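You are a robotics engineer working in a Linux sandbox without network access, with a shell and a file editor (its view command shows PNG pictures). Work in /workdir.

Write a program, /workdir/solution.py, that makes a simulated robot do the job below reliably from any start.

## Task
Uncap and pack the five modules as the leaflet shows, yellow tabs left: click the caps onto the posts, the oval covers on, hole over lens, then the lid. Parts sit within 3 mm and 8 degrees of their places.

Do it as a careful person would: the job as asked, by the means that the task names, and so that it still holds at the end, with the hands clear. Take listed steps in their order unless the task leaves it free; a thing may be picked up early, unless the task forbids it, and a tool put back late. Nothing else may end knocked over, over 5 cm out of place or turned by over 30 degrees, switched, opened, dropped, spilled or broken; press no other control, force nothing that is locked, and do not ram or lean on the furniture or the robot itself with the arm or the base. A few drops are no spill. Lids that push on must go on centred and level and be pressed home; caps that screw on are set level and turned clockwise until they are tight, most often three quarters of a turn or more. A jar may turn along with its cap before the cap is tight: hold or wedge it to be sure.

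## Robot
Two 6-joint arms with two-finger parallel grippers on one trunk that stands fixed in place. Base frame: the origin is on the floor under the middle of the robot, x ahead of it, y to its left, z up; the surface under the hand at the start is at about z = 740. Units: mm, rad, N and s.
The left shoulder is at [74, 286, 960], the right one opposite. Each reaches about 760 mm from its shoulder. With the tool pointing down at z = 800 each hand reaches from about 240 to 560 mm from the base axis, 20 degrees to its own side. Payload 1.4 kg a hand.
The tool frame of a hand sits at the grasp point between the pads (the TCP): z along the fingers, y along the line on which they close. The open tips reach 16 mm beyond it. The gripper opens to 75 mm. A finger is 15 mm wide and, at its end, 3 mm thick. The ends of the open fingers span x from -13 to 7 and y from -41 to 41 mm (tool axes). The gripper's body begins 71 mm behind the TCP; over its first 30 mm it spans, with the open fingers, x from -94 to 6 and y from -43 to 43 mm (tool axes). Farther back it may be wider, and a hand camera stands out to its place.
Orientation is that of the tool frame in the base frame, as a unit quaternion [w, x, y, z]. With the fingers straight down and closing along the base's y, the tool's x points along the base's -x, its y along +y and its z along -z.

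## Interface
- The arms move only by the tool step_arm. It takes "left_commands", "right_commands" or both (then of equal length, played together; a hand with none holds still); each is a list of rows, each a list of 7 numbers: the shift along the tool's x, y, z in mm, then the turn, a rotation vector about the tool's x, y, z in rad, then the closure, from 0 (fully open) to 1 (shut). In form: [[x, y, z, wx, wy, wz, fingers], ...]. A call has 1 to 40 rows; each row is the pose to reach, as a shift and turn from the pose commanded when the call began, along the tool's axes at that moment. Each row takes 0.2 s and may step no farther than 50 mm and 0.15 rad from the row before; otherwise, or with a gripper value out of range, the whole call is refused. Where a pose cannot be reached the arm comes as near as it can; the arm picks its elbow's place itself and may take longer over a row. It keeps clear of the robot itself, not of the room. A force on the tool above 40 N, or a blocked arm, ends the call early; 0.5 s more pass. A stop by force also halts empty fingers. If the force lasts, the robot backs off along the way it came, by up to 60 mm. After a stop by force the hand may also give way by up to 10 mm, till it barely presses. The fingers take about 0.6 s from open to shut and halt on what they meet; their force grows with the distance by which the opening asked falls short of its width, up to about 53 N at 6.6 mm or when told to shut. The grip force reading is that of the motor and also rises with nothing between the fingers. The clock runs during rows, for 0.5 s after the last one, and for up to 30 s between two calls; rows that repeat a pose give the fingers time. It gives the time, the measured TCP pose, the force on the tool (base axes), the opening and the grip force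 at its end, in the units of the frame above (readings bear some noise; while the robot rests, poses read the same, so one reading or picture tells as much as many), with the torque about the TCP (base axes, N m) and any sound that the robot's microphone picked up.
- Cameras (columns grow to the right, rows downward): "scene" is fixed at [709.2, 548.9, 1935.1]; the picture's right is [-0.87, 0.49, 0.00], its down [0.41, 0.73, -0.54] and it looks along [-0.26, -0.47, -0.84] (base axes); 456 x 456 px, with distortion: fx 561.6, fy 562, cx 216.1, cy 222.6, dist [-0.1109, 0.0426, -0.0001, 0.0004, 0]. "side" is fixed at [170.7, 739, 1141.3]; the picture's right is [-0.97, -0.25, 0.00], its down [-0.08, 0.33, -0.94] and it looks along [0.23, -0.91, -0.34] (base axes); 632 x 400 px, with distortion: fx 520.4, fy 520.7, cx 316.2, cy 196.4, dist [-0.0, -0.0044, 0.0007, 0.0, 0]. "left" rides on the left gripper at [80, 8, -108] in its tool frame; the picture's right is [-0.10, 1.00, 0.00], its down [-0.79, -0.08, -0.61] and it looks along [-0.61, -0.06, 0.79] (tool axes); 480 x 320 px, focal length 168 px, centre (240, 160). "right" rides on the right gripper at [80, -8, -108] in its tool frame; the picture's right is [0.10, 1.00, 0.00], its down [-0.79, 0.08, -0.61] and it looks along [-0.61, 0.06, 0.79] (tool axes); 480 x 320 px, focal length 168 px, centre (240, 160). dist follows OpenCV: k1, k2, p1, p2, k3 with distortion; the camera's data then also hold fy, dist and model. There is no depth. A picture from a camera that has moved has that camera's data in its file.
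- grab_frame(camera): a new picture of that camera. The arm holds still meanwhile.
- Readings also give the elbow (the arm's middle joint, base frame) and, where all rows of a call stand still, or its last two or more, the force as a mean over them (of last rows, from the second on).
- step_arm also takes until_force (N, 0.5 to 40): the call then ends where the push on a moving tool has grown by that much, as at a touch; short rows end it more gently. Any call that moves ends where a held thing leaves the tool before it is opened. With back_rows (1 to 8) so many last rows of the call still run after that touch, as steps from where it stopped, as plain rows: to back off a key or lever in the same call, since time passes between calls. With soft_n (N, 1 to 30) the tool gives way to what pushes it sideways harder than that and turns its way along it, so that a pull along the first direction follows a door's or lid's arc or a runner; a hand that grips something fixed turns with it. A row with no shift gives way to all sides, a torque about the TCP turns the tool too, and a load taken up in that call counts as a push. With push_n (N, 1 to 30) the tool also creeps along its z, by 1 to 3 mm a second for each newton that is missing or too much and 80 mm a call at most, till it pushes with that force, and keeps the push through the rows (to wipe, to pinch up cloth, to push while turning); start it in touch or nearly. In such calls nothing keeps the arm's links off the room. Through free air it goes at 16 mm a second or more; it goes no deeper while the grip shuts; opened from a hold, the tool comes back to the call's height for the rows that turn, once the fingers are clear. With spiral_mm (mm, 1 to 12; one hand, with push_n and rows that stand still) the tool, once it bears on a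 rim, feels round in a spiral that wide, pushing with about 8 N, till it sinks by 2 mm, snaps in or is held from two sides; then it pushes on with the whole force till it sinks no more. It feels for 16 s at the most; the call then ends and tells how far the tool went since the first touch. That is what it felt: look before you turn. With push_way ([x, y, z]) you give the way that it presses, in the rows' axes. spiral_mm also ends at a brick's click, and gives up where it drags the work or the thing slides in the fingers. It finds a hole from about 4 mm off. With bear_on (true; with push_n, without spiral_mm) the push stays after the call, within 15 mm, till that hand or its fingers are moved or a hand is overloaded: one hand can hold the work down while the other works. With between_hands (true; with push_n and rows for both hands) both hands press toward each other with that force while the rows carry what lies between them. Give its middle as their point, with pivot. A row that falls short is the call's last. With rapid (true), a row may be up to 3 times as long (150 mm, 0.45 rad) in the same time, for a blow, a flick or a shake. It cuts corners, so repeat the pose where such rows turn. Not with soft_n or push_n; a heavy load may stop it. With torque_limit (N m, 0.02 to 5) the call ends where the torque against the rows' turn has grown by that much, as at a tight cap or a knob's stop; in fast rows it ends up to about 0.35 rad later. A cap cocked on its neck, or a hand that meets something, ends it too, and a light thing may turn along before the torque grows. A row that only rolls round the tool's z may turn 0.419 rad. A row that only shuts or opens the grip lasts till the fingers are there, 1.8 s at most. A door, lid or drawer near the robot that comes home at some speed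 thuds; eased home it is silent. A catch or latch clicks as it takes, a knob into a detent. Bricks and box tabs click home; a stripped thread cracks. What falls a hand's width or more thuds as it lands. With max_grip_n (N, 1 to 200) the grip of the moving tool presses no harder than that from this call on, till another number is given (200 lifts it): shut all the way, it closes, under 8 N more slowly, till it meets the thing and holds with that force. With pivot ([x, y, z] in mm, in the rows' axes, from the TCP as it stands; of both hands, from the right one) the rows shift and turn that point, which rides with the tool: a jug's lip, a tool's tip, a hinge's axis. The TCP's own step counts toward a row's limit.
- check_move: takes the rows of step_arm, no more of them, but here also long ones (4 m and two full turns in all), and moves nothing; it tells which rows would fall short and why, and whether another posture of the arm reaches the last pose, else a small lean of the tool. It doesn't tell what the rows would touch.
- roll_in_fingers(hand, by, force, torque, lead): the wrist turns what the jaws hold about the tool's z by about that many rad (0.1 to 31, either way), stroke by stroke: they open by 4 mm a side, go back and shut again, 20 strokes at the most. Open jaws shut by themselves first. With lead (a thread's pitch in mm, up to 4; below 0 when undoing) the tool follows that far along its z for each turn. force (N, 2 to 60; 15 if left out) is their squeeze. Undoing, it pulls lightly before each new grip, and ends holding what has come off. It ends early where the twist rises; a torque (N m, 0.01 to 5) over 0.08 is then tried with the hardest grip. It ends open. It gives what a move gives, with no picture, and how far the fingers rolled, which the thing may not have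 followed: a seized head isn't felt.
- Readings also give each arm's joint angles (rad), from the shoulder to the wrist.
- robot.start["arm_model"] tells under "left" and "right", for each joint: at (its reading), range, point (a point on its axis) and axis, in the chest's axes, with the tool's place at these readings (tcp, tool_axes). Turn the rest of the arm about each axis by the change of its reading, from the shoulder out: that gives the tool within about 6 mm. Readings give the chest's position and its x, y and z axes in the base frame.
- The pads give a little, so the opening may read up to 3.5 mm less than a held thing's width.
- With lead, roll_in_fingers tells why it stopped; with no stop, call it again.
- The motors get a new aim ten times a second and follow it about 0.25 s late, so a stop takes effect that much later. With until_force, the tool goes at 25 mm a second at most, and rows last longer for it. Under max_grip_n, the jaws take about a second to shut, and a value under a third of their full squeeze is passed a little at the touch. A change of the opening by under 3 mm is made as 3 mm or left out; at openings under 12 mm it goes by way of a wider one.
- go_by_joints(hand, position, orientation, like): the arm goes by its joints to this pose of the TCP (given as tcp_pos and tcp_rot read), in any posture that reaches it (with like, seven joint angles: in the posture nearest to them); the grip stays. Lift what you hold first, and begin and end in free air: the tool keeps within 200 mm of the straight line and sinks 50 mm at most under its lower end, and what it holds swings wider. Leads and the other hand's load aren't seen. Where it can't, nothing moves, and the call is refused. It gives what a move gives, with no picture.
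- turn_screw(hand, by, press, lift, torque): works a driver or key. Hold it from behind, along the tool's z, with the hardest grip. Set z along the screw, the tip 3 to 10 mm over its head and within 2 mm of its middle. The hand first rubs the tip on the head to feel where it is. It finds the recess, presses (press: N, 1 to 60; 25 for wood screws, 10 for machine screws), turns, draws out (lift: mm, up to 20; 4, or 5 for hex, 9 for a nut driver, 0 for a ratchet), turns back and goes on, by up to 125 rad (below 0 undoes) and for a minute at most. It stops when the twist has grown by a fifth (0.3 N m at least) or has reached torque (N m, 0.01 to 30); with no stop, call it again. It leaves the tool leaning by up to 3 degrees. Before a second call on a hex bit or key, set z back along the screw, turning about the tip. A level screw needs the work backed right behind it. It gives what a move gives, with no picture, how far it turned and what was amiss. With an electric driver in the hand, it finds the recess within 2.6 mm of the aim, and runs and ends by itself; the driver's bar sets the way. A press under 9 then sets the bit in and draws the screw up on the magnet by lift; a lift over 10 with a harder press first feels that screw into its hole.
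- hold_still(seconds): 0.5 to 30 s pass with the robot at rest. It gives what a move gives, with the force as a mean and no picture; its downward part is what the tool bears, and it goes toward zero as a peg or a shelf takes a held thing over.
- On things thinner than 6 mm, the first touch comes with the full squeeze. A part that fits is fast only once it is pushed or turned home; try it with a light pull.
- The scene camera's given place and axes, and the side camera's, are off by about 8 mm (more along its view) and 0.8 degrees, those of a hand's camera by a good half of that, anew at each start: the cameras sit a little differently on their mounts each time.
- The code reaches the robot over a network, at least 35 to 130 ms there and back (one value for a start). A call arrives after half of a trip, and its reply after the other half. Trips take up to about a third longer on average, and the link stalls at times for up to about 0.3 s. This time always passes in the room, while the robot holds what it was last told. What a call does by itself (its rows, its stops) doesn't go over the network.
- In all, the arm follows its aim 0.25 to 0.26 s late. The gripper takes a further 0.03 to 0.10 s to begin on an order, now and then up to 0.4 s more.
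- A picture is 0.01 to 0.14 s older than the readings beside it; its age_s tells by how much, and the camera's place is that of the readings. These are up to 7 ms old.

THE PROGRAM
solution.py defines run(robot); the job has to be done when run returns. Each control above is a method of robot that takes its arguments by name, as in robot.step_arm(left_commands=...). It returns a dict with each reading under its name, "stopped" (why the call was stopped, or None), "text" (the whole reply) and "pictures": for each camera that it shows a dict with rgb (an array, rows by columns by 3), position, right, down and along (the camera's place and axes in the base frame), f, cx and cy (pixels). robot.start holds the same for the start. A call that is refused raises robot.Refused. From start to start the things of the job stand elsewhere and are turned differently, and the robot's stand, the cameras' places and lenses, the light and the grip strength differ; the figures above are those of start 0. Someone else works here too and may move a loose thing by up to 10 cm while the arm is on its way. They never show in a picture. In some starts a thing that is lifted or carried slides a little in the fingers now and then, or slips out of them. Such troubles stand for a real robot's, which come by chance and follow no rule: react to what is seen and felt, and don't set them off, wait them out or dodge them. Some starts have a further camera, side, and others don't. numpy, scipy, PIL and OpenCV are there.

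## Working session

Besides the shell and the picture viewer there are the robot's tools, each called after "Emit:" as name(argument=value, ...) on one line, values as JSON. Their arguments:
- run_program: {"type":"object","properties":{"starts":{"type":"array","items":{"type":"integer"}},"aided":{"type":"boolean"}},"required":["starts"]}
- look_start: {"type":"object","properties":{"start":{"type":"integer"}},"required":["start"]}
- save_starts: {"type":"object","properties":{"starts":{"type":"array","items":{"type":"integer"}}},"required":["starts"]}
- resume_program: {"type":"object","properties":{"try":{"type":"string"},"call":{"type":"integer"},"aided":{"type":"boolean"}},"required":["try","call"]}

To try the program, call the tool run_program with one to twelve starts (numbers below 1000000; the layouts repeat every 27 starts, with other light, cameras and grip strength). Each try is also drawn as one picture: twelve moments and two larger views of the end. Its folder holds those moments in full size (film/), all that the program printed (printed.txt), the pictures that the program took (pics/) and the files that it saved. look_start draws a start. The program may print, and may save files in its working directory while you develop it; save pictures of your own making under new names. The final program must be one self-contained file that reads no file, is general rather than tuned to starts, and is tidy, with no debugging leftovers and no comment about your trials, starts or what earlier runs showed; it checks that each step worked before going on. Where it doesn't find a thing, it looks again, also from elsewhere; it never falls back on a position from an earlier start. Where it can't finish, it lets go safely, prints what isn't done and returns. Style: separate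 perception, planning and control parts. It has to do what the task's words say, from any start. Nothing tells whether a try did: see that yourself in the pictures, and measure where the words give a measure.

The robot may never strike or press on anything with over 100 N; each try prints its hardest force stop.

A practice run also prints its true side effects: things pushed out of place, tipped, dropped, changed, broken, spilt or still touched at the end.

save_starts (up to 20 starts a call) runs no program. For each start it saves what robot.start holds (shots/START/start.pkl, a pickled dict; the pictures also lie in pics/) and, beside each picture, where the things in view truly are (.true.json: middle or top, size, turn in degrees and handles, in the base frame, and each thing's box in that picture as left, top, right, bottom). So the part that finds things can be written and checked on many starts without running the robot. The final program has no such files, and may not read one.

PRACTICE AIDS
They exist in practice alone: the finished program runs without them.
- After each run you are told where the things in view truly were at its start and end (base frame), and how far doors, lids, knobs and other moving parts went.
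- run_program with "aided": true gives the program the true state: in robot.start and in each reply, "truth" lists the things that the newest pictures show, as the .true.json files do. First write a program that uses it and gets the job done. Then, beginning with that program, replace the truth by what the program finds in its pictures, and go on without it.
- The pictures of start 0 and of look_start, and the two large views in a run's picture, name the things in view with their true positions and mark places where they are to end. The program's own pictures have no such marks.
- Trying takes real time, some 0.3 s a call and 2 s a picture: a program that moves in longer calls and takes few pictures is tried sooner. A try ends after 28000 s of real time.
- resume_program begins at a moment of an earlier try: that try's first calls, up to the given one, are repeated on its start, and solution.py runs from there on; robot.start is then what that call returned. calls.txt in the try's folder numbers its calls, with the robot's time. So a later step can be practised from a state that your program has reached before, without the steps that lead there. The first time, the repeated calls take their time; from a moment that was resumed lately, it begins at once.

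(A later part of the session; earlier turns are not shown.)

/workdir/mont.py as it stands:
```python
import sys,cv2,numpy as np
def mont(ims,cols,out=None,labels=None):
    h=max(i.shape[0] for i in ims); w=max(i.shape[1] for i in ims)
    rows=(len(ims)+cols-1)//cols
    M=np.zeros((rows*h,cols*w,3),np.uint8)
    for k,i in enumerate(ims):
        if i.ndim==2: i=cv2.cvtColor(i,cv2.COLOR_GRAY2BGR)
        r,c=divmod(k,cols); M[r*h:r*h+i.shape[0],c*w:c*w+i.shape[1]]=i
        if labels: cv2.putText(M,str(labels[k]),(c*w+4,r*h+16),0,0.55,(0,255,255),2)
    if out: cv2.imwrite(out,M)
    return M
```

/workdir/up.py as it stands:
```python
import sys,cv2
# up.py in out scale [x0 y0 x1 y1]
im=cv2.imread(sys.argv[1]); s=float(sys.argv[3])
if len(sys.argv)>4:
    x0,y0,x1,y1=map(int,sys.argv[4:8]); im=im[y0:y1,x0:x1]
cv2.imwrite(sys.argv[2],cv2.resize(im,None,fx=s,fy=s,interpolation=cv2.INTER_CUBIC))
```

View /workdir/v/m0.png

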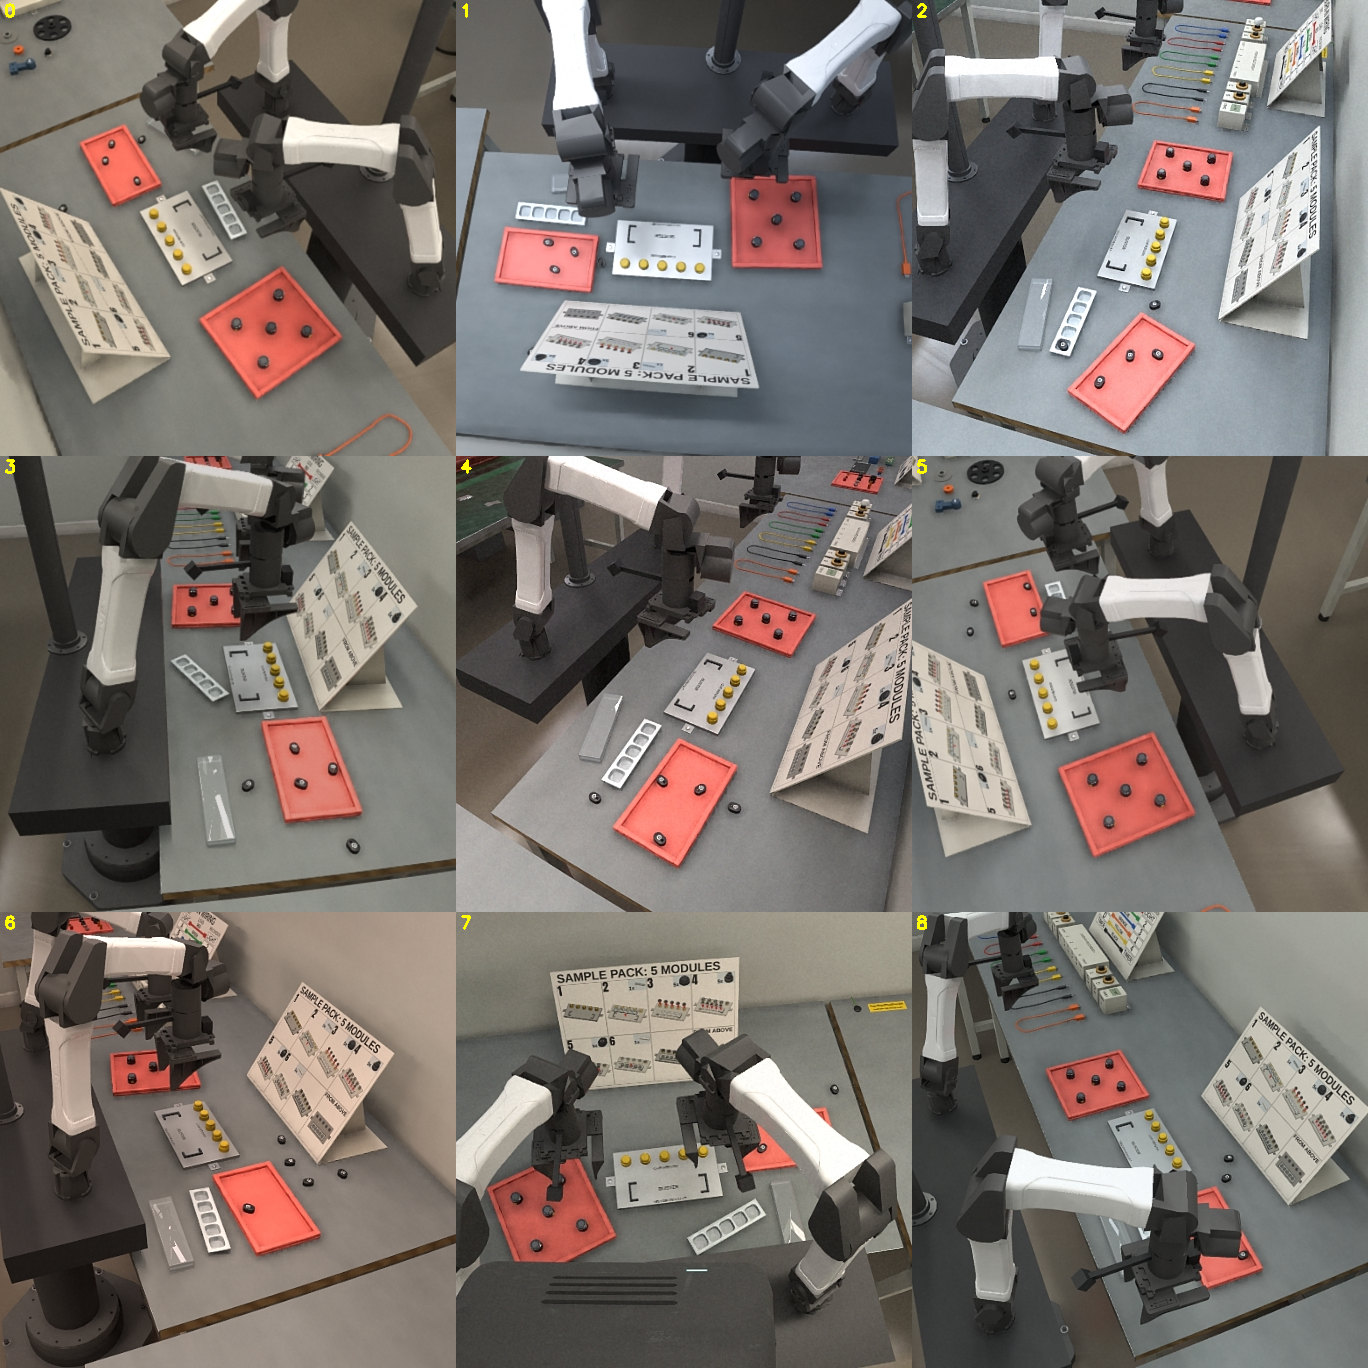

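View /workdir/v/m1.png

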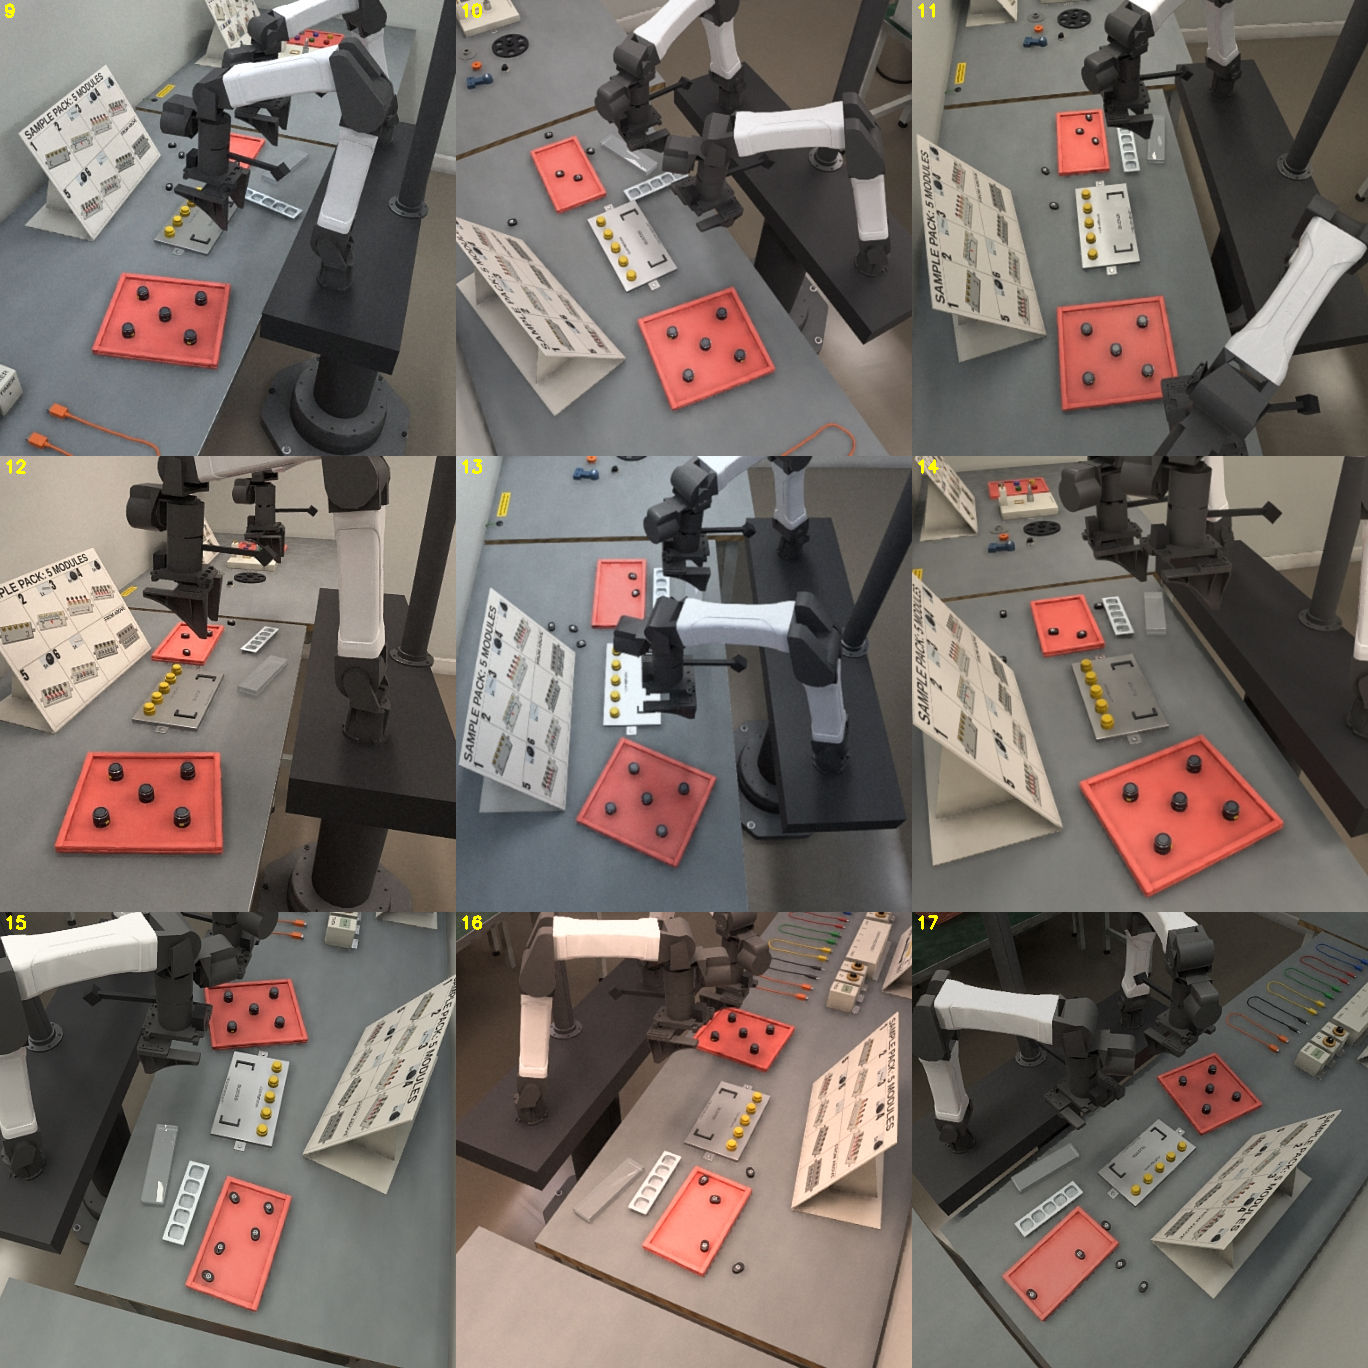

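View /workdir/v/m2.png

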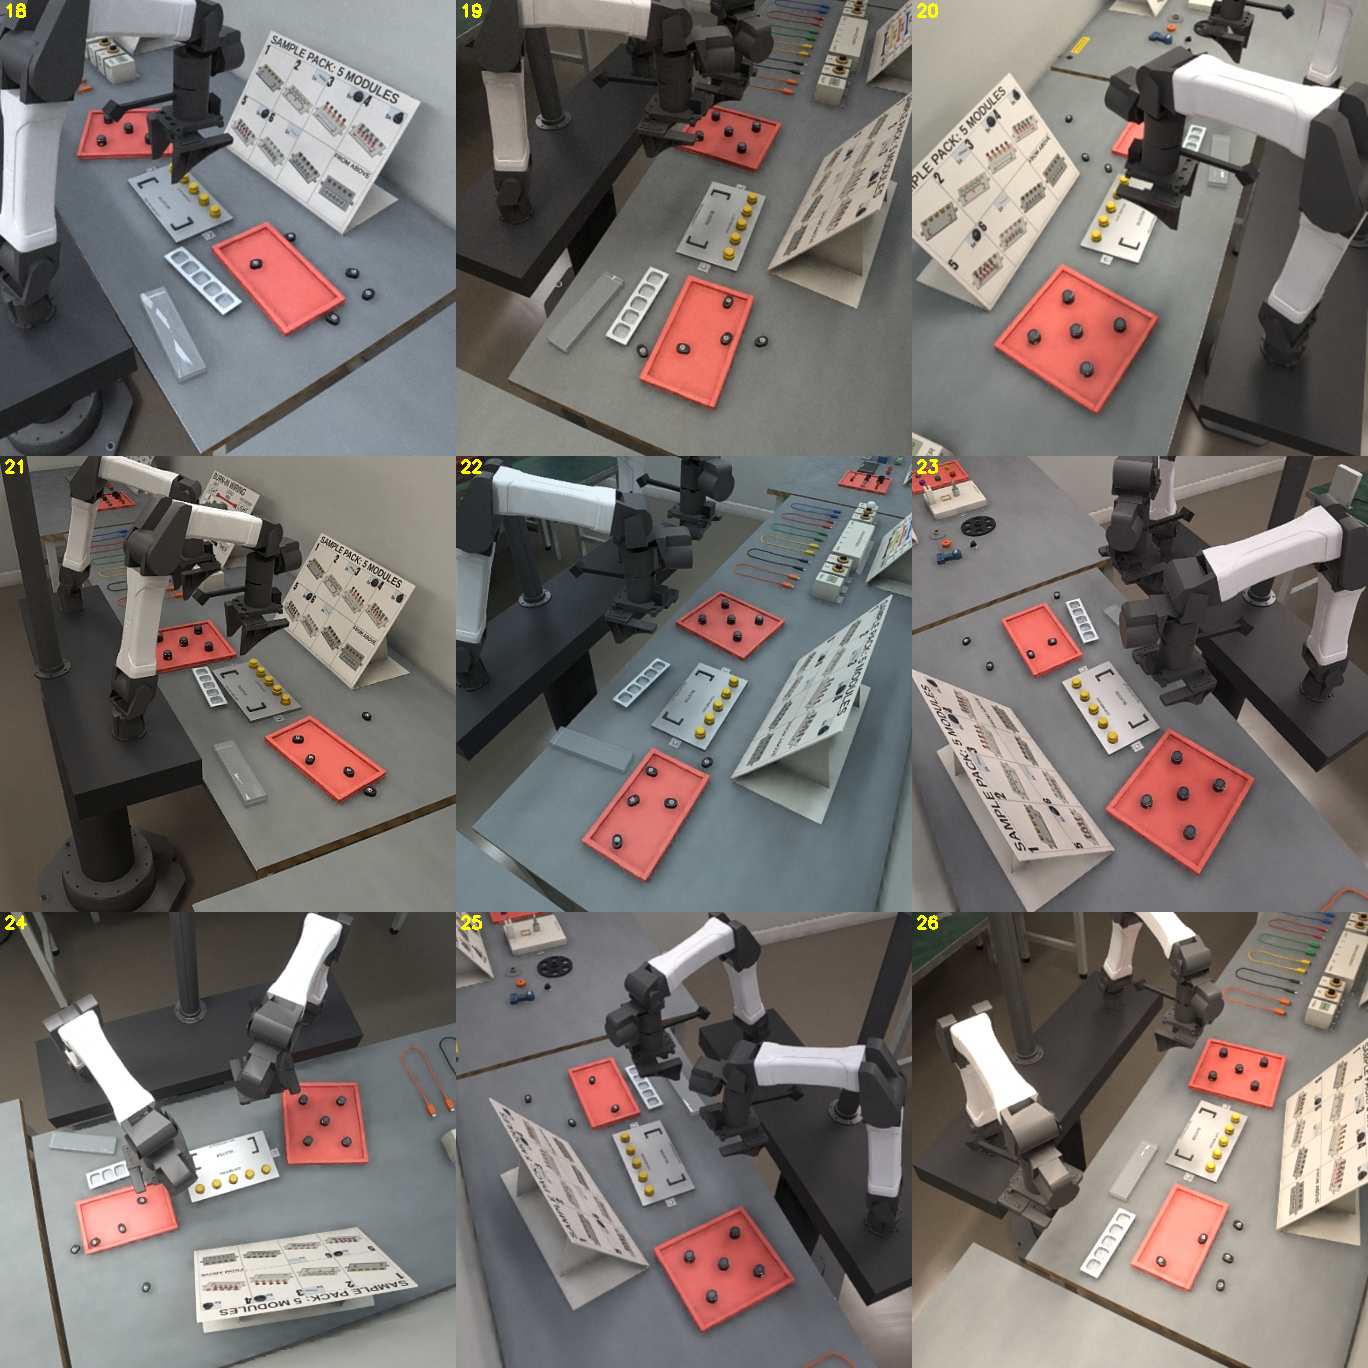

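```bash
cd /workdir; cat > truth.py <<'E'
import json,glob,pickle
def truth(i):
    seen={}
    for f in glob.glob(f'shots/{i}/pics/*.true.json'):
        for t in json.load(open(f))['things']:
            seen[(t['name'],tuple(t['centre']))]=t
    return sorted(seen.values(),key=lambda t:t['name'])
def start(i): return pickle.load(open(f'shots/{i}/start.pkl','rb'))
E
python3 -c "
from truth import *
names=set()
for i in range(27):
    T=truth(i); s=start(i)
    print(i,'L',s['left_tcp_pos'],'R',s['right_tcp_pos'],'chest',s['chest position'],list(s['pictures']))
    for n in ['blister strip','sample module','oval face cover']:
        print('   ',n[:7],' '.join('(%d,%d,%d|%d%s)'%(*t['centre'],t['yaw'],' t%d'%t['tilt'] if t['tilt'] else '') for t in T if t['name']==n))
    names|={(t['name'],tuple(t['size'])) for t in T}
print(names)
"
```

```text
0 L [271.4, 47.7, 984.6] R [322.6, -227.4, 954.9] chest [0.1, -0.1, 960.1] ['scene', 'right', 'left', 'side']
    blister (306,-141,746|-94)
    sample  (430,254,758|-49) (436,149,758|-144) (373,195,758|26) (308,241,758|-104) (315,134,758|76)
    oval fa (667,-348,745|122) (463,-329,753|175) (510,-434,753|150) (389,-461,745|115) (472,-480,753|-41)
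1 L [264.9, 54.1, 986.8] R [326.1, -224.4, 1000.5] chest [0.1, 0.0, 960.1] ['scene', 'right', 'left', 'side']
    blister (355,-409,746|-92)
    sample  (396,211,758|-52) (397,106,758|-147) (337,155,758|23) (274,204,758|-107) (275,97,758|73)
    oval fa (470,-269,745|114 t180) (449,-337,753|119) (496,-380,753|165) (430,-404,753|-1) (692,-410,745|45)
2 L [258.1, 473.2, 984.1] R [301.1, -142.7, 1007.3] chest [-0.2, -0.2, 960.0] ['scene', 'right', 'left', 'side']
    blister (353,-274,746|-90)
    sample  (539,374,758|-53) (538,269,758|-148) (479,319,758|22) (417,369,758|-108) (416,262,758|72)
    oval fa (509,-182,745|-47) (494,-329,753|4) (546,-310,753|71) (454,-404,753|170) (352,-340,747|53)
3 L [358.7, 171.8, 956.2] R [317.1, -107.2, 956.6] chest [-0.1, 0.0, 959.9] ['scene', 'right', 'left', 'side']
    blister (239,-15,746|120)
    sample  (375,360,758|-58) (365,255,758|-153) (310,311,758|17) (253,366,758|-113) (243,260,758|67)
    oval fa (410,-260,753|-169) (402,-346,753|55) (471,-319,753|167) (305,-333,745|123) (460,-477,745|21)
4 L [288.5, 416.0, 953.0] R [335.5, -209.9, 955.8] chest [0.2, -0.1, 960.1] ['scene', 'right', 'left', 'side']
    blister (359,-368,746|-88)
    sample  (517,262,758|-59) (506,157,758|-154) (452,213,758|16) (396,269,758|-114) (384,163,758|66)
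    oval fa (597,-386,745|95) (449,-404,753|-108) (524,-385,753|150) (504,-511,753|-107) (351,-495,745|-93)
5 L [316.0, 104.2, 956.9] R [292.4, -158.2, 1026.5] chest [-0.1, 0.1, 960.0] ['scene', 'right', 'left', 'side']
    blister (356,-287,746|-90)
    sample  (416,344,758|-50) (420,239,758|-145) (358,286,758|25) (294,333,758|-105) (299,226,758|75)
    oval fa (544,-48,745|6) (432,-285,753|-1) (610,-281,745|162) (582,-379,745|-127) (427,-385,753|-151)
6 L [314.0, 109.6, 956.5] R [291.3, -162.2, 981.1] chest [-0.1, -0.1, 960.0] ['scene', 'right', 'left', 'side']
    blister (308,-359,746|-97)
    sample  (437,296,758|-65) (414,194,758|-160) (367,255,758|10) (317,317,758|-120) (294,213,758|60)
    oval fa (547,-251,745|74) (567,-168,745|174) (553,-327,745|79) (394,-364,753|-136) (640,-329,745|10)
7 L [317.3, 98.3, 957.4] R [295.5, -156.6, 1013.0] chest [-0.0, 0.1, 960.0] ['scene', 'right', 'left', 'side']
    blister (239,-186,746|-68)
    sample  (361,274,758|-35) (394,175,758|-130) (321,203,758|40) (247,231,758|-90) (280,129,758|90)
    oval fa (412,-300,753|29) (564,-189,745|15) (547,-270,745|-172) (459,-431,753|-18) (551,-520,745|99)
8 L [285.8, 568.6, 957.9] R [286.4, -425.5, 1006.3] chest [-0.0, 0.1, 960.0] ['scene', 'right', 'left', 'side']
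    blister (430,-126,746|87)
    sample  (545,411,758|-55) (542,306,758|-150) (483,357,758|20) (423,409,758|-110) (420,302,758|70)
    oval fa (704,-36,745|78) (548,-216,753|-3) (668,-91,745|96) (580,-262,753|25) (595,-303,753|-87)
9 L [271.5, 294.1, 954.1] R [273.1, -44.5, 955.2] chest [0.0, 0.0, 960.1] ['scene', 'right', 'left', 'side']
    blister (293,-50,746|-15)
    sample  (413,482,758|-41) (433,379,758|-136) (365,416,758|34) (294,452,758|-96) (315,347,758|84)
    oval fa (563,-24,745|-170) (430,-189,753|-169) (477,-186,753|24) (601,-191,745|-158) (652,-233,745|-56)
10 L [323.9, 83.2, 955.9] R [347.8, -186.5, 955.9] chest [-0.1, 0.1, 959.9] ['scene', 'right', 'left', 'side']
    blister (334,-212,746|1 t2)
    sample  (520,300,758|-62) (503,196,758|-157) (452,255,758|13) (398,314,758|-117) (381,208,758|63)
    oval fa (723,-276,745|77) (515,-329,753|-107) (554,-366,753|73) (444,-413,745|-126) (528,-531,745|-95)
11 L [295.2, 559.2, 957.8] R [318.2, -98.8, 956.6] chest [-0.0, 0.1, 960.0] ['scene', 'right', 'left', 'side']
    blister (338,-218,746|-91)
    sample  (507,408,758|-56) (501,303,758|-151) (444,356,758|19) (385,409,758|-111) (379,302,758|69)
    oval fa (555,-44,745|67) (427,-252,753|-155) (468,-297,753|80) (574,-166,745|42) (437,-351,753|23)
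12 L [330.3, 220.2, 984.0] R [284.1, -421.7, 951.1] chest [-0.2, -0.1, 960.0] ['scene', 'right', 'left', 'side']
    blister (307,-263,746|77)
    sample  (432,474,758|-41) (454,372,758|-136) (385,408,758|34) (314,443,758|-96) (337,338,758|84)
    oval fa (479,-121,753|-133) (453,-255,753|12) (514,-223,753|-89) (414,-371,745|79) (505,-385,745|165)
13 L [346.5, 194.5, 956.2] R [313.3, -110.0, 993.9] chest [-0.1, 0.1, 959.8] ['scene', 'right', 'left', 'side']
    blister (403,-258,746|-91)
    sample  (522,357,758|-81) (473,264,758|-176) (443,336,758|-6) (412,409,758|-136) (362,315,758|44)
    oval fa (615,-92,745|-72) (474,-254,753|131) (639,-142,745|67) (483,-316,753|-112) (698,-151,745|3)
14 L [257.6, 84.5, 1011.9] R [303.5, -137.6, 955.4] chest [-0.0, 0.1, 960.0] ['scene', 'right', 'left', 'side']
    blister (300,-312,746|-93)
    sample  (406,343,758|-43) (425,239,758|-138) (357,278,758|32) (287,316,758|-98) (306,211,758|82)
    oval fa (591,-197,745|134) (403,-241,753|-69) (464,-271,753|78) (332,-374,745|-90) (571,-402,745|178)
15 L [292.5, 163.5, 975.7] R [256.8, -84.3, 1004.5] chest [0.0, 0.2, 960.1] ['scene', 'right', 'left', 'side']
    blister (354,-256,746|-92)
    sample  (420,362,758|-35) (452,262,758|-130) (380,291,758|40) (305,319,758|-90) (339,218,758|90)
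    oval fa (518,-232,753|-148) (446,-227,753|-132) (503,-292,753|-166) (433,-393,753|67) (442,-336,753|161)
16 L [308.3, 126.7, 956.2] R [306.9, -137.4, 1013.9] chest [0.3, 0.0, 960.1] ['scene', 'right', 'left', 'side']
    blister (353,-276,746|-91)
    sample  (410,358,758|-59) (398,254,758|-154) (344,310,758|16) (288,366,758|-114) (276,260,758|66)
    oval fa (535,-159,745|38) (450,-230,753|156) (494,-269,753|-72) (518,-386,753|16) (598,-400,745|-32)
17 L [292.3, 162.1, 1022.6] R [261.4, -84.7, 1001.3] chest [-0.1, -0.1, 960.0] ['scene', 'right', 'left', 'side']
    blister (298,-242,746|85)
    sample  (426,366,758|-73) (390,267,758|-168) (350,334,758|2) (309,401,758|-128) (273,301,758|52)
    oval fa (429,-174,745|94) (440,-268,753|-81) (593,-218,745|-170) (520,-216,745|-16) (430,-404,753|96)
18 L [277.9, 434.6, 972.2] R [342.9, -193.3, 956.3] chest [0.1, 0.1, 960.0] ['scene', 'right', 'left', 'side']
    blister (354,-297,746|-83)
    sample  (530,254,758|-84) (476,164,758|-179) (450,238,758|-9) (423,313,758|-139) (368,221,758|41)
    oval fa (566,-296,745|77) (460,-324,753|-105) (608,-436,745|42) (597,-490,745|-90) (504,-496,745|23)
19 L [321.9, 83.8, 957.1] R [302.9, -139.8, 995.3] chest [-0.0, -0.0, 960.0] ['scene', 'right', 'left', 'side']
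    blister (344,-339,746|-94)
    sample  (403,298,758|-59) (392,193,758|-154) (338,249,758|16) (281,305,758|-114) (270,199,758|66)
    oval fa (589,-325,745|129) (505,-272,753|173) (527,-348,753|-20) (461,-397,753|-80) (392,-426,745|58)
20 L [281.6, 176.5, 993.5] R [283.9, -422.2, 954.0] chest [0.0, -0.1, 960.0] ['scene', 'right', 'left', 'side']
    blister (349,-251,746|-89)
    sample  (491,384,758|-67) (465,282,758|-162) (419,345,758|8) (371,408,758|-122) (345,304,758|58)
    oval fa (601,-120,745|50) (528,-101,745|43) (477,-283,753|-142) (420,-318,753|137) (710,-252,745|-9)
21 L [318.0, 97.3, 956.7] R [336.8, -205.0, 955.8] chest [0.0, 0.1, 960.1] ['scene', 'right', 'left', 'side']
    blister (326,-66,746|84)
    sample  (404,209,758|-58) (395,104,758|-153) (340,159,758|17) (282,213,758|-113) (273,107,758|67)
    oval fa (426,-348,753|-113) (417,-418,753|125) (626,-331,745|1) (483,-545,745|-135) (471,-484,753|-175)
22 L [284.2, 176.0, 1026.6] R [324.1, -79.7, 956.7] chest [0.2, 0.0, 959.9] ['scene', 'right', 'left', 'side']
    blister (319,-33,746|85)
    sample  (482,339,758|-67) (457,237,758|-162) (411,300,758|8) (362,363,758|-122) (337,259,758|58)
    oval fa (564,-163,745|-27) (478,-244,753|-82) (547,-286,753|116) (482,-317,753|-27) (502,-400,753|-149)
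23 L [344.0, 198.9, 955.8] R [264.2, -61.0, 1005.5] chest [-0.2, -0.0, 959.9] ['scene', 'right', 'left', 'side']
    blister (352,-263,746|80)
    sample  (449,385,758|-32) (487,287,758|-127) (413,312,758|43) (337,336,758|-87) (376,236,758|93)
    oval fa (528,-212,753|-172) (460,-224,753|-105) (635,-237,745|152) (364,-401,745|151) (661,-358,745|124)
24 L [262.1, 70.1, 1007.8] R [352.2, -177.8, 956.6] chest [-0.1, -0.2, 959.8] ['scene', 'right', 'left', 'side']
    blister (310,-299,746|-86)
    sample  (412,304,758|-71) (379,205,758|-166) (338,271,758|4) (295,338,758|-126) (261,236,758|54)
    oval fa (406,-262,753|169) (461,-327,753|99) (616,-304,745|54) (477,-455,745|40) (475,-400,753|17)
25 L [265.4, 51.4, 958.1] R [340.1, -201.4, 976.9] chest [-0.0, -0.0, 959.9] ['scene', 'right', 'left', 'side']
    blister (358,-377,746|93)
    sample  (441,274,758|-49) (449,169,758|-144) (385,215,758|26) (320,260,758|-104) (328,153,758|76)
    oval fa (461,-321,753|-65) (584,-323,745|23) (715,-389,745|-169) (487,-451,753|152) (676,-457,745|-16)
26 L [312.3, 114.4, 957.5] R [268.5, -449.6, 980.8] chest [0.2, -0.0, 959.9] ['scene', 'right', 'left', 'side']
    blister (391,-351,746|89)
    sample  (521,364,758|-49) (528,259,758|-144) (465,305,758|26) (400,351,758|-104) (407,244,758|76)
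    oval fa (637,-179,745|71) (578,-252,753|165) (655,-336,745|14) (518,-345,753|-110) (646,-268,745|-94)
{('blister strip', (179.0, 44.0, 12.0)), ('sample module', (25.0, 25.0, 20.0)), ('round transport cap', (24.0, 24.0, 11.0)), ('oval face cover', (18.0, 24.0, 10.0))}
```

Emit:
look_start(start=7)

```text
time_s: 0.0
left_tcp_pos: [317.3, 98.3, 957.4]
left_tcp_rot: [0.003, 0.009, 1.0, -0.012]
left_force: [0.1, 0.4, -0.5]
left_wrist_torque: [-0.01, 0.04, 0.01]
left_gripper_width: 75.0
left_finger_force: 0.1
left_joint angles: [0.583, 0.335, 0.0, 1.52, 1.267, 1.553, 0.565]
left_elbow: [148.9, 241.0, 1208.9]
right_tcp_pos: [295.5, -156.6, 1013.0]
right_tcp_rot: [0.002, -0.003, 1.0, 0.01]
right_force: [0.7, -1.0, 0.3]
right_wrist_torque: [0.04, -0.02, -0.03]
right_gripper_width: 75.0
right_finger_force: 0.2
right_joint angles: [0.466, 0.157, 0.0, 1.524, 1.449, 1.555, 0.461]
right_elbow: [115.0, -271.9, 1221.2]
chest position: [-0.0, 0.1, 960.0]
chest axes: [[1.0, -0.0002, 0.0], [0.0002, 1.0, 0.0], [0.0, 0.0, 1.0]]
pictures: runs/003_start7/pics/000_scene.png, runs/003_start7/pics/000_right.png, runs/003_start7/pics/000_left.png, runs/003_start7/pics/000_side.png
```

```bash
cd /workdir; python3 up.py runs/003_start7/pics/000_scene.png v/a.png 3; python3 up.py shots/7/pics/000_scene.png v/b.png 7 85 35 295 185;  python3 -c "
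from mont import *
r=range(0,12)
mont([cv2.resize(cv2.imread(f'shots/{i}/pics/000_side.png'),None,fx=0.8,fy=0.8,interpolation=cv2.INTER_AREA) for i in r],3,f'v/m0.png',list(r))
"
python3 -c "
from truth import *
import numpy as np
np.set_printoptions(precision=2,suppress=True)
for i in range(27):
    s=start(i)
    for c in ['scene','side']:
        p=s['pictures'][c]; print(i,c,p['position'].round(),p['along'],p['rgb'].shape,p['f'],p.get('model'),end=' | ')
    print(s['pictures']['left']['f'],s['pictures']['left']['rgb'].shape, s['pictures']['left'].get('dist'))
"
```

```text
0 scene [ 709.  549. 1935.] [-0.26 -0.47 -0.84] (456, 456, 3) 561.6 radial | 0 side [ 171.  739. 1141.] [ 0.23 -0.91 -0.34] (400, 632, 3) 520.4 radial | 168.0 (320, 480, 3) None
1 scene [ 651.  -84. 1802.] [-0.29 -0.02 -0.96] (456, 456, 3) 447.0 radial | 1 side [ -57. -934. 1130.] [ 0.46  0.82 -0.34] (400, 632, 3) 537.2 radial | 168.0 (320, 480, 3) None
2 scene [ 648. -937. 1704.] [-0.2   0.7  -0.68] (456, 456, 3) 551.5 radial | 2 side [ 206. -833. 1206.] [ 0.23  0.87 -0.43] (400, 632, 3) 483.4 radial | 168.0 (320, 480, 3) None
3 scene [ 186. -860. 1442.] [ 0.09  0.76 -0.64] (456, 456, 3) 466.3 radial | 3 side [ 113.  865. 1170.] [ 0.15 -0.92 -0.37] (400, 632, 3) 512.5 radial | 168.0 (320, 480, 3) None
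4 scene [ 674. -784. 1461.] [-0.34  0.63 -0.69] (456, 456, 3) 410.2 radial | 4 side [ -255. -1170.  1173.] [ 0.51  0.82 -0.26] (400, 632, 3) 539.5 radial | 168.0 (320, 480, 3) None
5 scene [ 507.  741. 1935.] [-0.17 -0.53 -0.83] (456, 456, 3) 562.5 radial | 5 side [  27.  820. 1176.] [ 0.36 -0.85 -0.37] (400, 632, 3) 539.5 radial | 168.0 (320, 480, 3) None
6 scene [   27. -1113.  1566.] [ 0.28  0.75 -0.6 ] (456, 456, 3) 562.5 radial | 6 side [   8.  745. 1206.] [ 0.38 -0.83 -0.41] (400, 632, 3) 511.7 radial | 168.0 (320, 480, 3) None
7 scene [ -32.  -32. 1808.] [ 0.43 -0.06 -0.9 ] (456, 456, 3) 492.2 radial | 7 side [ -40. -960. 1206.] [ 0.41  0.83 -0.37] (400, 632, 3) 539.5 radial | 168.0 (320, 480, 3) None
8 scene [ 116. -809. 1845.] [ 0.25  0.62 -0.74] (456, 456, 3) 562.5 radial | 8 side [ 736.  948. 1239.] [-0.35 -0.84 -0.42] (400, 632, 3) 539.5 radial | 168.0 (320, 480, 3) None
9 scene [ -10. 1113. 1577.] [ 0.29 -0.75 -0.59] (456, 456, 3) 562.5 radial | 9 side [  32. -744. 1183.] [ 0.39  0.82 -0.43] (400, 632, 3) 539.5 radial | 168.0 (320, 480, 3) None
10 scene [ 744.  659. 1887.] [-0.27 -0.52 -0.81] (456, 456, 3) 545.2 radial | 10 side [ 371. -986. 1200.] [ 0.12  0.89 -0.44] (400, 632, 3) 473.6 radial | 168.0 (320, 480, 3) None
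11 scene [ 477.  637. 1673.] [-0.08 -0.55 -0.83] (456, 456, 3) 439.7 radial | 11 side [ 390. -783. 1239.] [-0.02  0.86 -0.51] (400, 632, 3) 473.4 radial | 168.0 (320, 480, 3) None
12 scene [ 146.  903. 1266.] [ 0.2  -0.85 -0.48] (456, 456, 3) 466.7 radial | 12 side [-140. -717. 1269.] [ 0.51  0.74 -0.44] (400, 632, 3) 539.5 radial | 168.0 (320, 480, 3) None
13 scene [ 394.  758. 1944.] [-0.01 -0.53 -0.85] (456, 456, 3) 562.5 radial | 13 side [ 185. -808. 1101.] [ 0.28  0.91 -0.3 ] (400, 632, 3) 518.8 radial | 168.0 (320, 480, 3) None
14 scene [ 567.  751. 1380.] [-0.21 -0.77 -0.6 ] (456, 456, 3) 507.6 radial | 14 side [ -99. -790. 1261.] [ 0.47  0.76 -0.45] (400, 632, 3) 528.3 radial | 168.0 (320, 480, 3) None
15 scene [ 497. -595. 1642.] [-0.12  0.5  -0.86] (456, 456, 3) 476.9 radial | 15 side [ 181. 1208. 1294.] [ 0.15 -0.92 -0.35] (400, 632, 3) 539.5 radial | 168.0 (320, 480, 3) None
16 scene [ 723. -957. 1735.] [-0.28  0.62 -0.73] (456, 456, 3) 562.5 radial | 16 side [   -2. -1192.  1369.] [ 0.29  0.86 -0.41] (400, 632, 3) 539.5 radial | 168.0 (320, 480, 3) None
17 scene [ 711. -392. 1668.] [-0.39  0.4  -0.83] (456, 456, 3) 401.2 radial | 17 side [ 166.  877. 1190.] [ 0.14 -0.89 -0.43] (400, 632, 3) 539.5 radial | 168.0 (320, 480, 3) None
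18 scene [  61. -805. 1445.] [ 0.39  0.63 -0.68] (456, 456, 3) 479.7 radial | 18 side [ 436.  925. 1111.] [-0.09 -0.96 -0.26] (400, 632, 3) 539.5 radial | 168.0 (320, 480, 3) None
19 scene [ 600. -757. 1513.] [-0.26  0.62 -0.74] (456, 456, 3) 460.3 radial | 19 side [ -35. -941. 1064.] [ 0.39  0.88 -0.26] (400, 632, 3) 539.5 radial | 168.0 (320, 480, 3) None
20 scene [ 205.  661. 1576.] [ 0.22 -0.59 -0.78] (456, 456, 3) 451.5 radial | 20 side [ 574. -864. 1290.] [-0.22  0.86 -0.47] (400, 632, 3) 519.5 radial | 168.0 (320, 480, 3) None
21 scene [ -119. -1172.  1568.] [ 0.33  0.76 -0.57] (456, 456, 3) 562.5 radial | 21 side [  92.  715. 1099.] [ 0.31 -0.9  -0.31] (400, 632, 3) 539.5 radial | 168.0 (320, 480, 3) None
22 scene [ 741. -615. 1470.] [-0.35  0.61 -0.71] (456, 456, 3) 402.8 radial | 22 side [    8. -1200.  1145.] [ 0.29  0.93 -0.22] (400, 632, 3) 539.5 radial | 168.0 (320, 480, 3) None
23 scene [ 704.  567. 1590.] [-0.32 -0.54 -0.78] (456, 456, 3) 426.5 radial | 23 side [  14. -787. 1292.] [ 0.5   0.71 -0.5 ] (400, 632, 3) 500.4 radial | 168.0 (320, 480, 3) None
24 scene [ 670. -145. 1819.] [-0.34  0.1  -0.94] (456, 456, 3) 426.6 radial | 24 side [ 120.  840. 1211.] [ 0.24 -0.88 -0.42] (400, 632, 3) 538.8 radial | 168.0 (320, 480, 3) None
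25 scene [ 701.  696. 1909.] [-0.24 -0.57 -0.78] (456, 456, 3) 562.5 radial | 25 side [  -45. -1281.  1177.] [ 0.37  0.89 -0.26] (400, 632, 3) 539.5 radial | 168.0 (320, 480, 3) None
26 scene [ 717. -850. 1840.] [-0.28  0.58 -0.76] (456, 456, 3) 548.1 radial | 26 side [ -55.  728. 1105.] [ 0.51 -0.8  -0.32] (400, 632, 3) 539.5 radial | 168.0 (320, 480, 3) None
```

View /workdir/v/b.png

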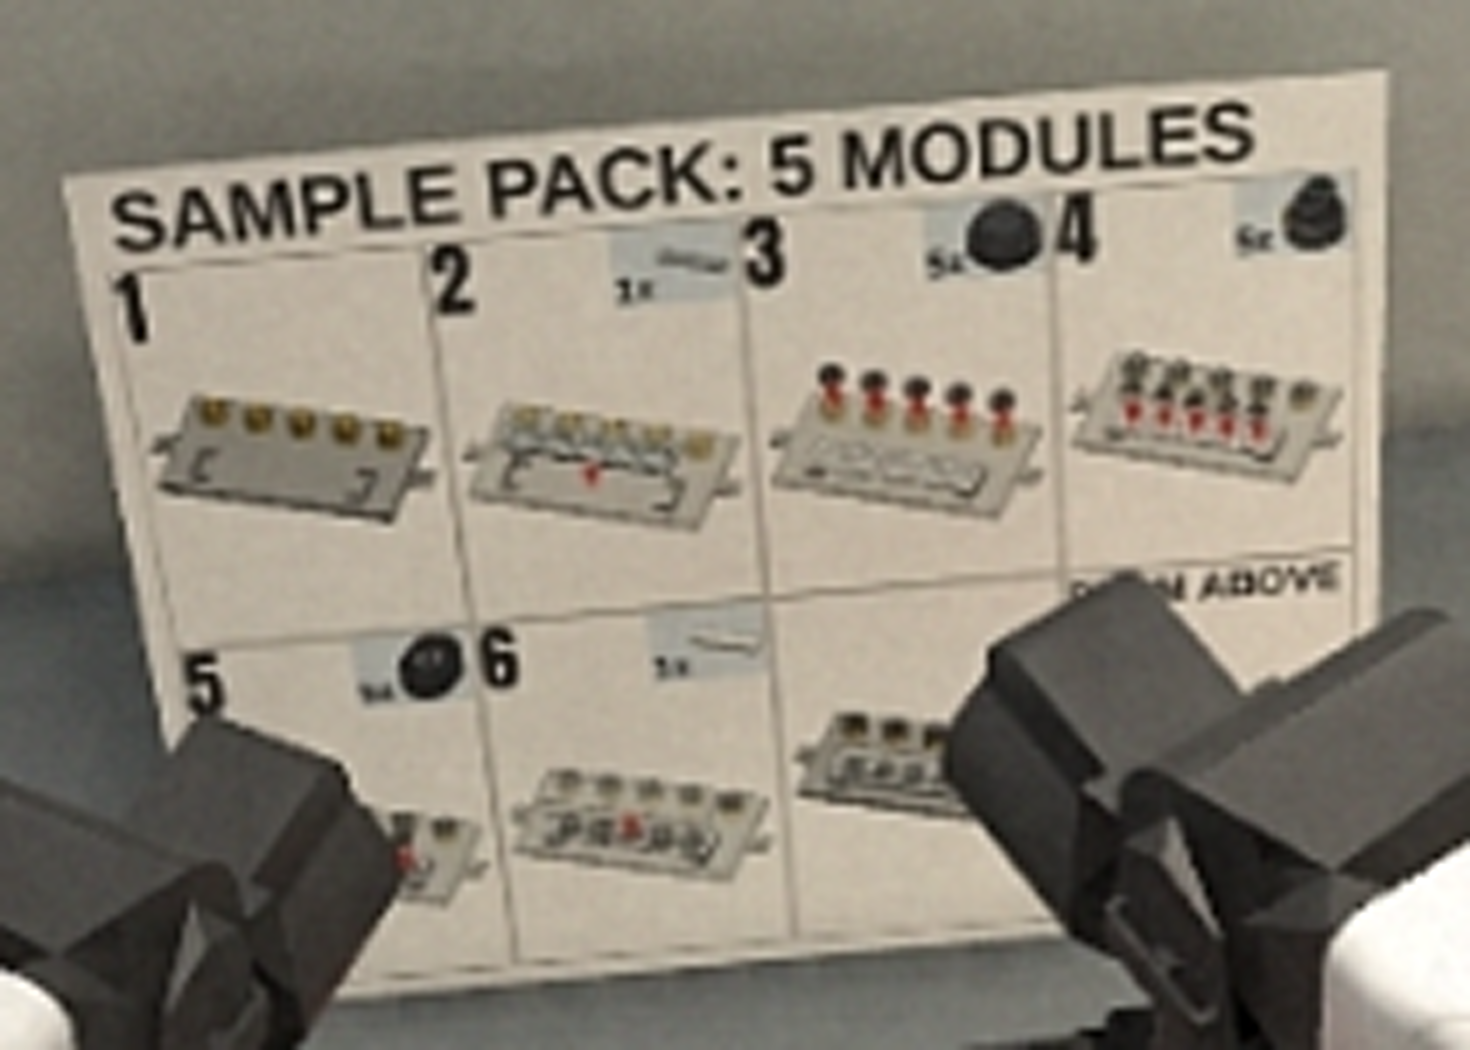

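View /workdir/v/m0.png

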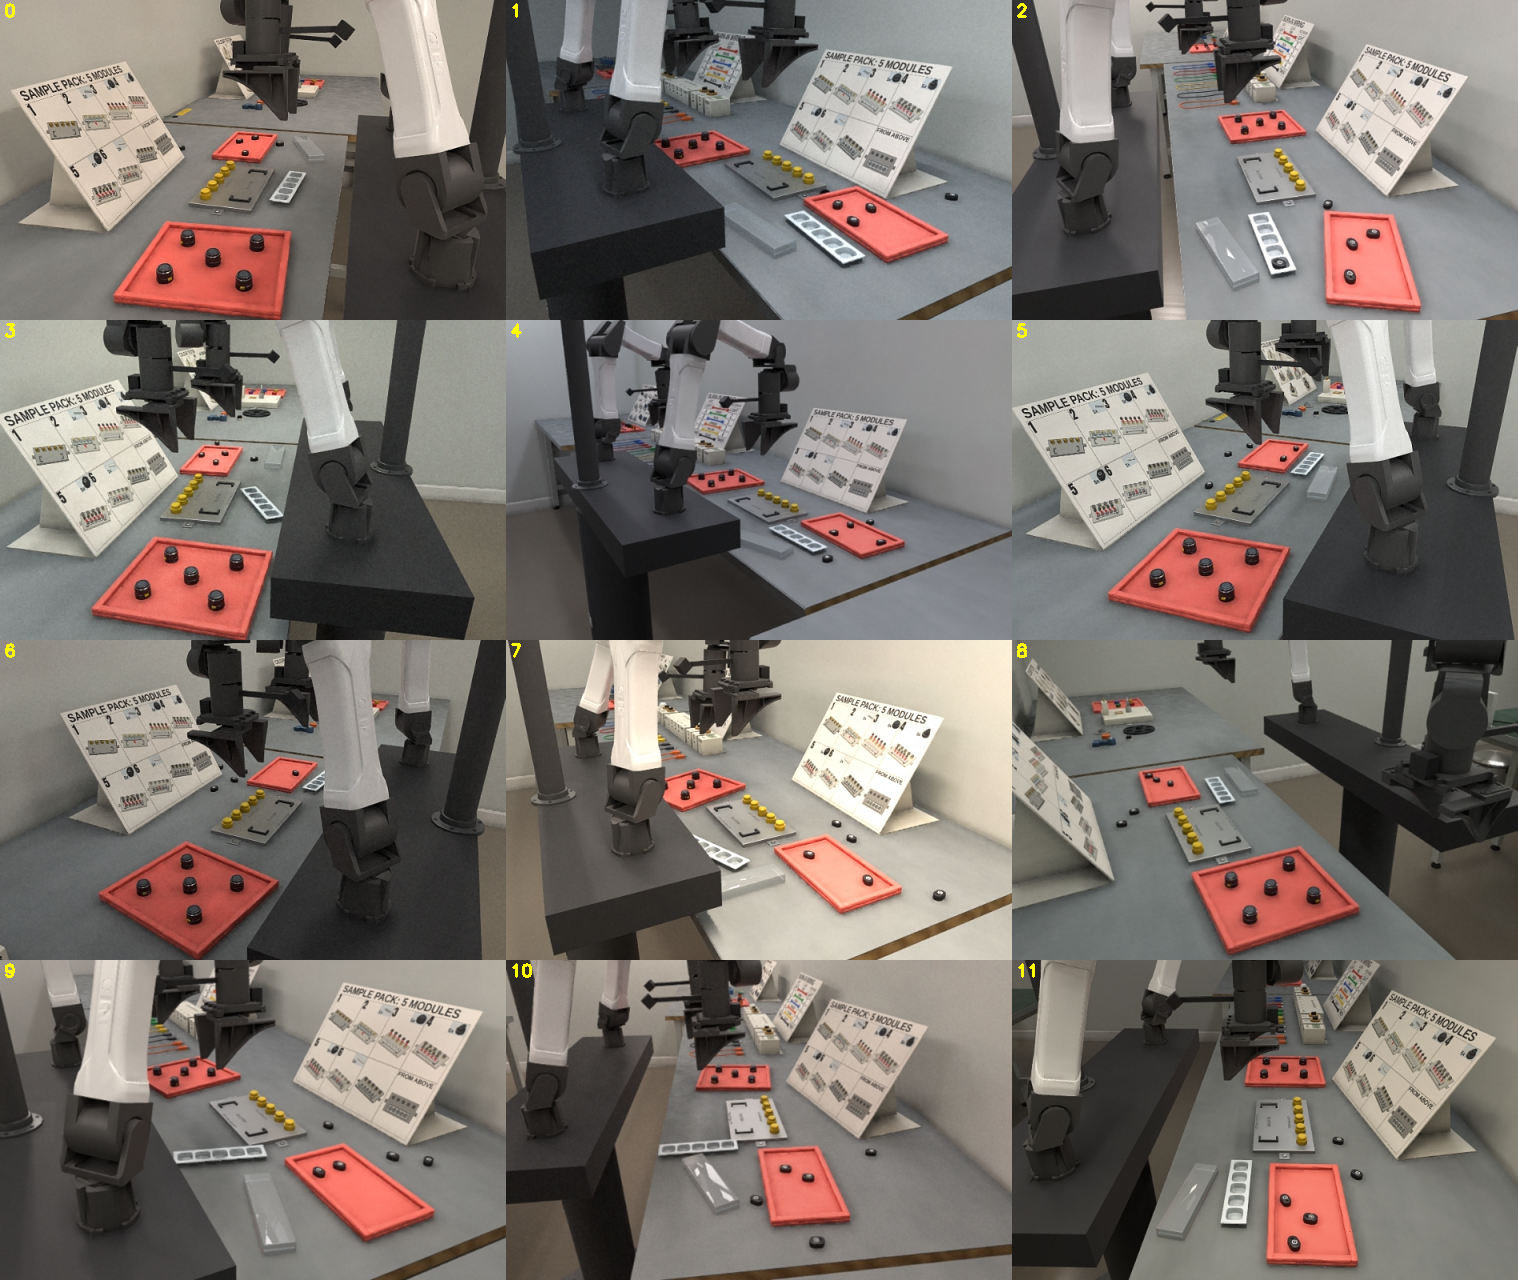

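```bash
cd /workdir
cat > devlib.py <<'E'
import numpy as np, pickle, os, time
from scipy.spatial.transform import Rotation as Rot
np.set_printoptions(precision=2,suppress=True,linewidth=160)
def q2R(q): return Rot.from_quat([q[1],q[2],q[3],q[0]]).as_matrix()
def R2q(R):
    q=Rot.from_matrix(R).as_quat(); return [q[3],q[0],q[1],q[2]]
def rv(v): return Rot.from_rotvec(v).as_matrix()
def log(R): return Rot.from_matrix(R).as_rotvec()
DOWN=np.diag([-1.,1,-1])
def down(yaw=0,pitch=0,roll=0): return rv([0,0,np.radians(yaw)])@rv([0,np.radians(pitch),0])@rv([np.radians(roll),0,0])@DOWN
class Dev:
    def __init__(s,robot):
        s.r=robot; s.last=robot.start; s.log=[('start',robot.start)]
        s.grip={'left':0,'right':0}
        s.cmd={h:(np.array(s.last[h+'_tcp_pos']),q2R(s.last[h+'_tcp_rot'])) for h in('left','right')}
    def pose(s,h): return np.array(s.last[h+'_tcp_pos']),q2R(s.last[h+'_tcp_rot'])
    def rec(s,tag,r):
        if 'left_tcp_pos' in r: s.last=r
        s.log.append((tag,r)); return r
    def move(s,h,p,R=None,grip=None,step=30,rstep=0.12,hold=0,**kw):
        p0,R0=s.cmd[h]; p=np.array(p,float); R=R0 if R is None else R
        if grip is not None: s.grip[h]=grip
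        d=R0.T@(p-p0); w=log(R0.T@R)
        n=int(max(1,np.ceil(np.linalg.norm(d)/step),np.ceil(np.linalg.norm(w)/rstep)))
        rows=[[*(d*k/n),*(w*k/n),s.grip[h]] for k in range(1,n+1)]
        rows+=[rows[-1]]*hold
        r=s.rec(('move',h,p,R,kw),s.r.step_arm(**{h+'_commands':[[float(x) for x in a] for a in rows]},**kw))
        s.cmd[h]=(p,R)
        pm,Rm=s.pose(h)
        print(h,'t',r['time_s'],'cmd',p,'err',pm-p,np.degrees(log(Rm@R.T)),'F',r[h+'_force'],'w',r[h+'_gripper_width'],r[h+'_finger_force'],r['stopped'],list(r.get('pictures',{})))
        return r
    def pic(s,c,tag=''):
        r=s.r.grab_frame(camera=c); s.rec(('pic',c,tag),r); return r
    def save(s): pickle.dump(s.log,open('log.pkl','wb'))
E
cat > mk.sh <<'E'
#!/bin/bash
cat devlib.py "$1" > solution.py
E
chmod +x mk.sh
cat > e1.py <<'E'
def run(robot):
    D=Dev(robot); print(os.getcwd(),os.listdir('.'), [m for m in dir(robot) if m[0]!='_'])
    t=time.time()
    r=D.move('left',[330,150,900],down()); print(r['text']); print(r.keys()); print(time.time()-t)
    r=D.pic('left'); print(r['text']); print(r.keys()); print(time.time()-t)
    D.move('left',[373,195,830]); D.pic('left')
    D.move('left',[373,195,800]); D.pic('left')
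    D.move('left',[420,195,800]); D.pic('left')
    D.move('left',[370,195,850]); 
    D.move('left',[400,100,850]); D.pic('left')
    D.move('left',[300,250,950])
    D.move('right',[420,-130,900],down()); D.pic('right')
    D.move('right',[420,-130,830]); D.pic('right')
    D.move('right',[470,-130,800]); D.pic('right')
    D.move('right',[360,-130,800]); D.pic('right')
    D.move('right',[306,-141,800]); D.pic('right')
    D.move('right',[306,-141,850]);
    D.move('right',[463,-329,850]); D.pic('right')
    D.move('right',[463,-329,790]); D.pic('right')
    D.move('right',[510,-329,790]); D.pic('right')
    D.move('right',[330,-380,850]); D.pic('right')
    D.move('right',[330,-380,790]); D.pic('right')
    D.move('right',[330,-300,950]); 
    D.move('right',[520,-220,900],down(0,-30)); D.pic('right')
    D.move('right',[520,-120,900],down(0,-30)); D.pic('right')
    D.move('right',[330,-300,950],down()); 
    print(time.time()-t)
    D.save()
E
./mk.sh e1.py
```

```text
(no output)
```

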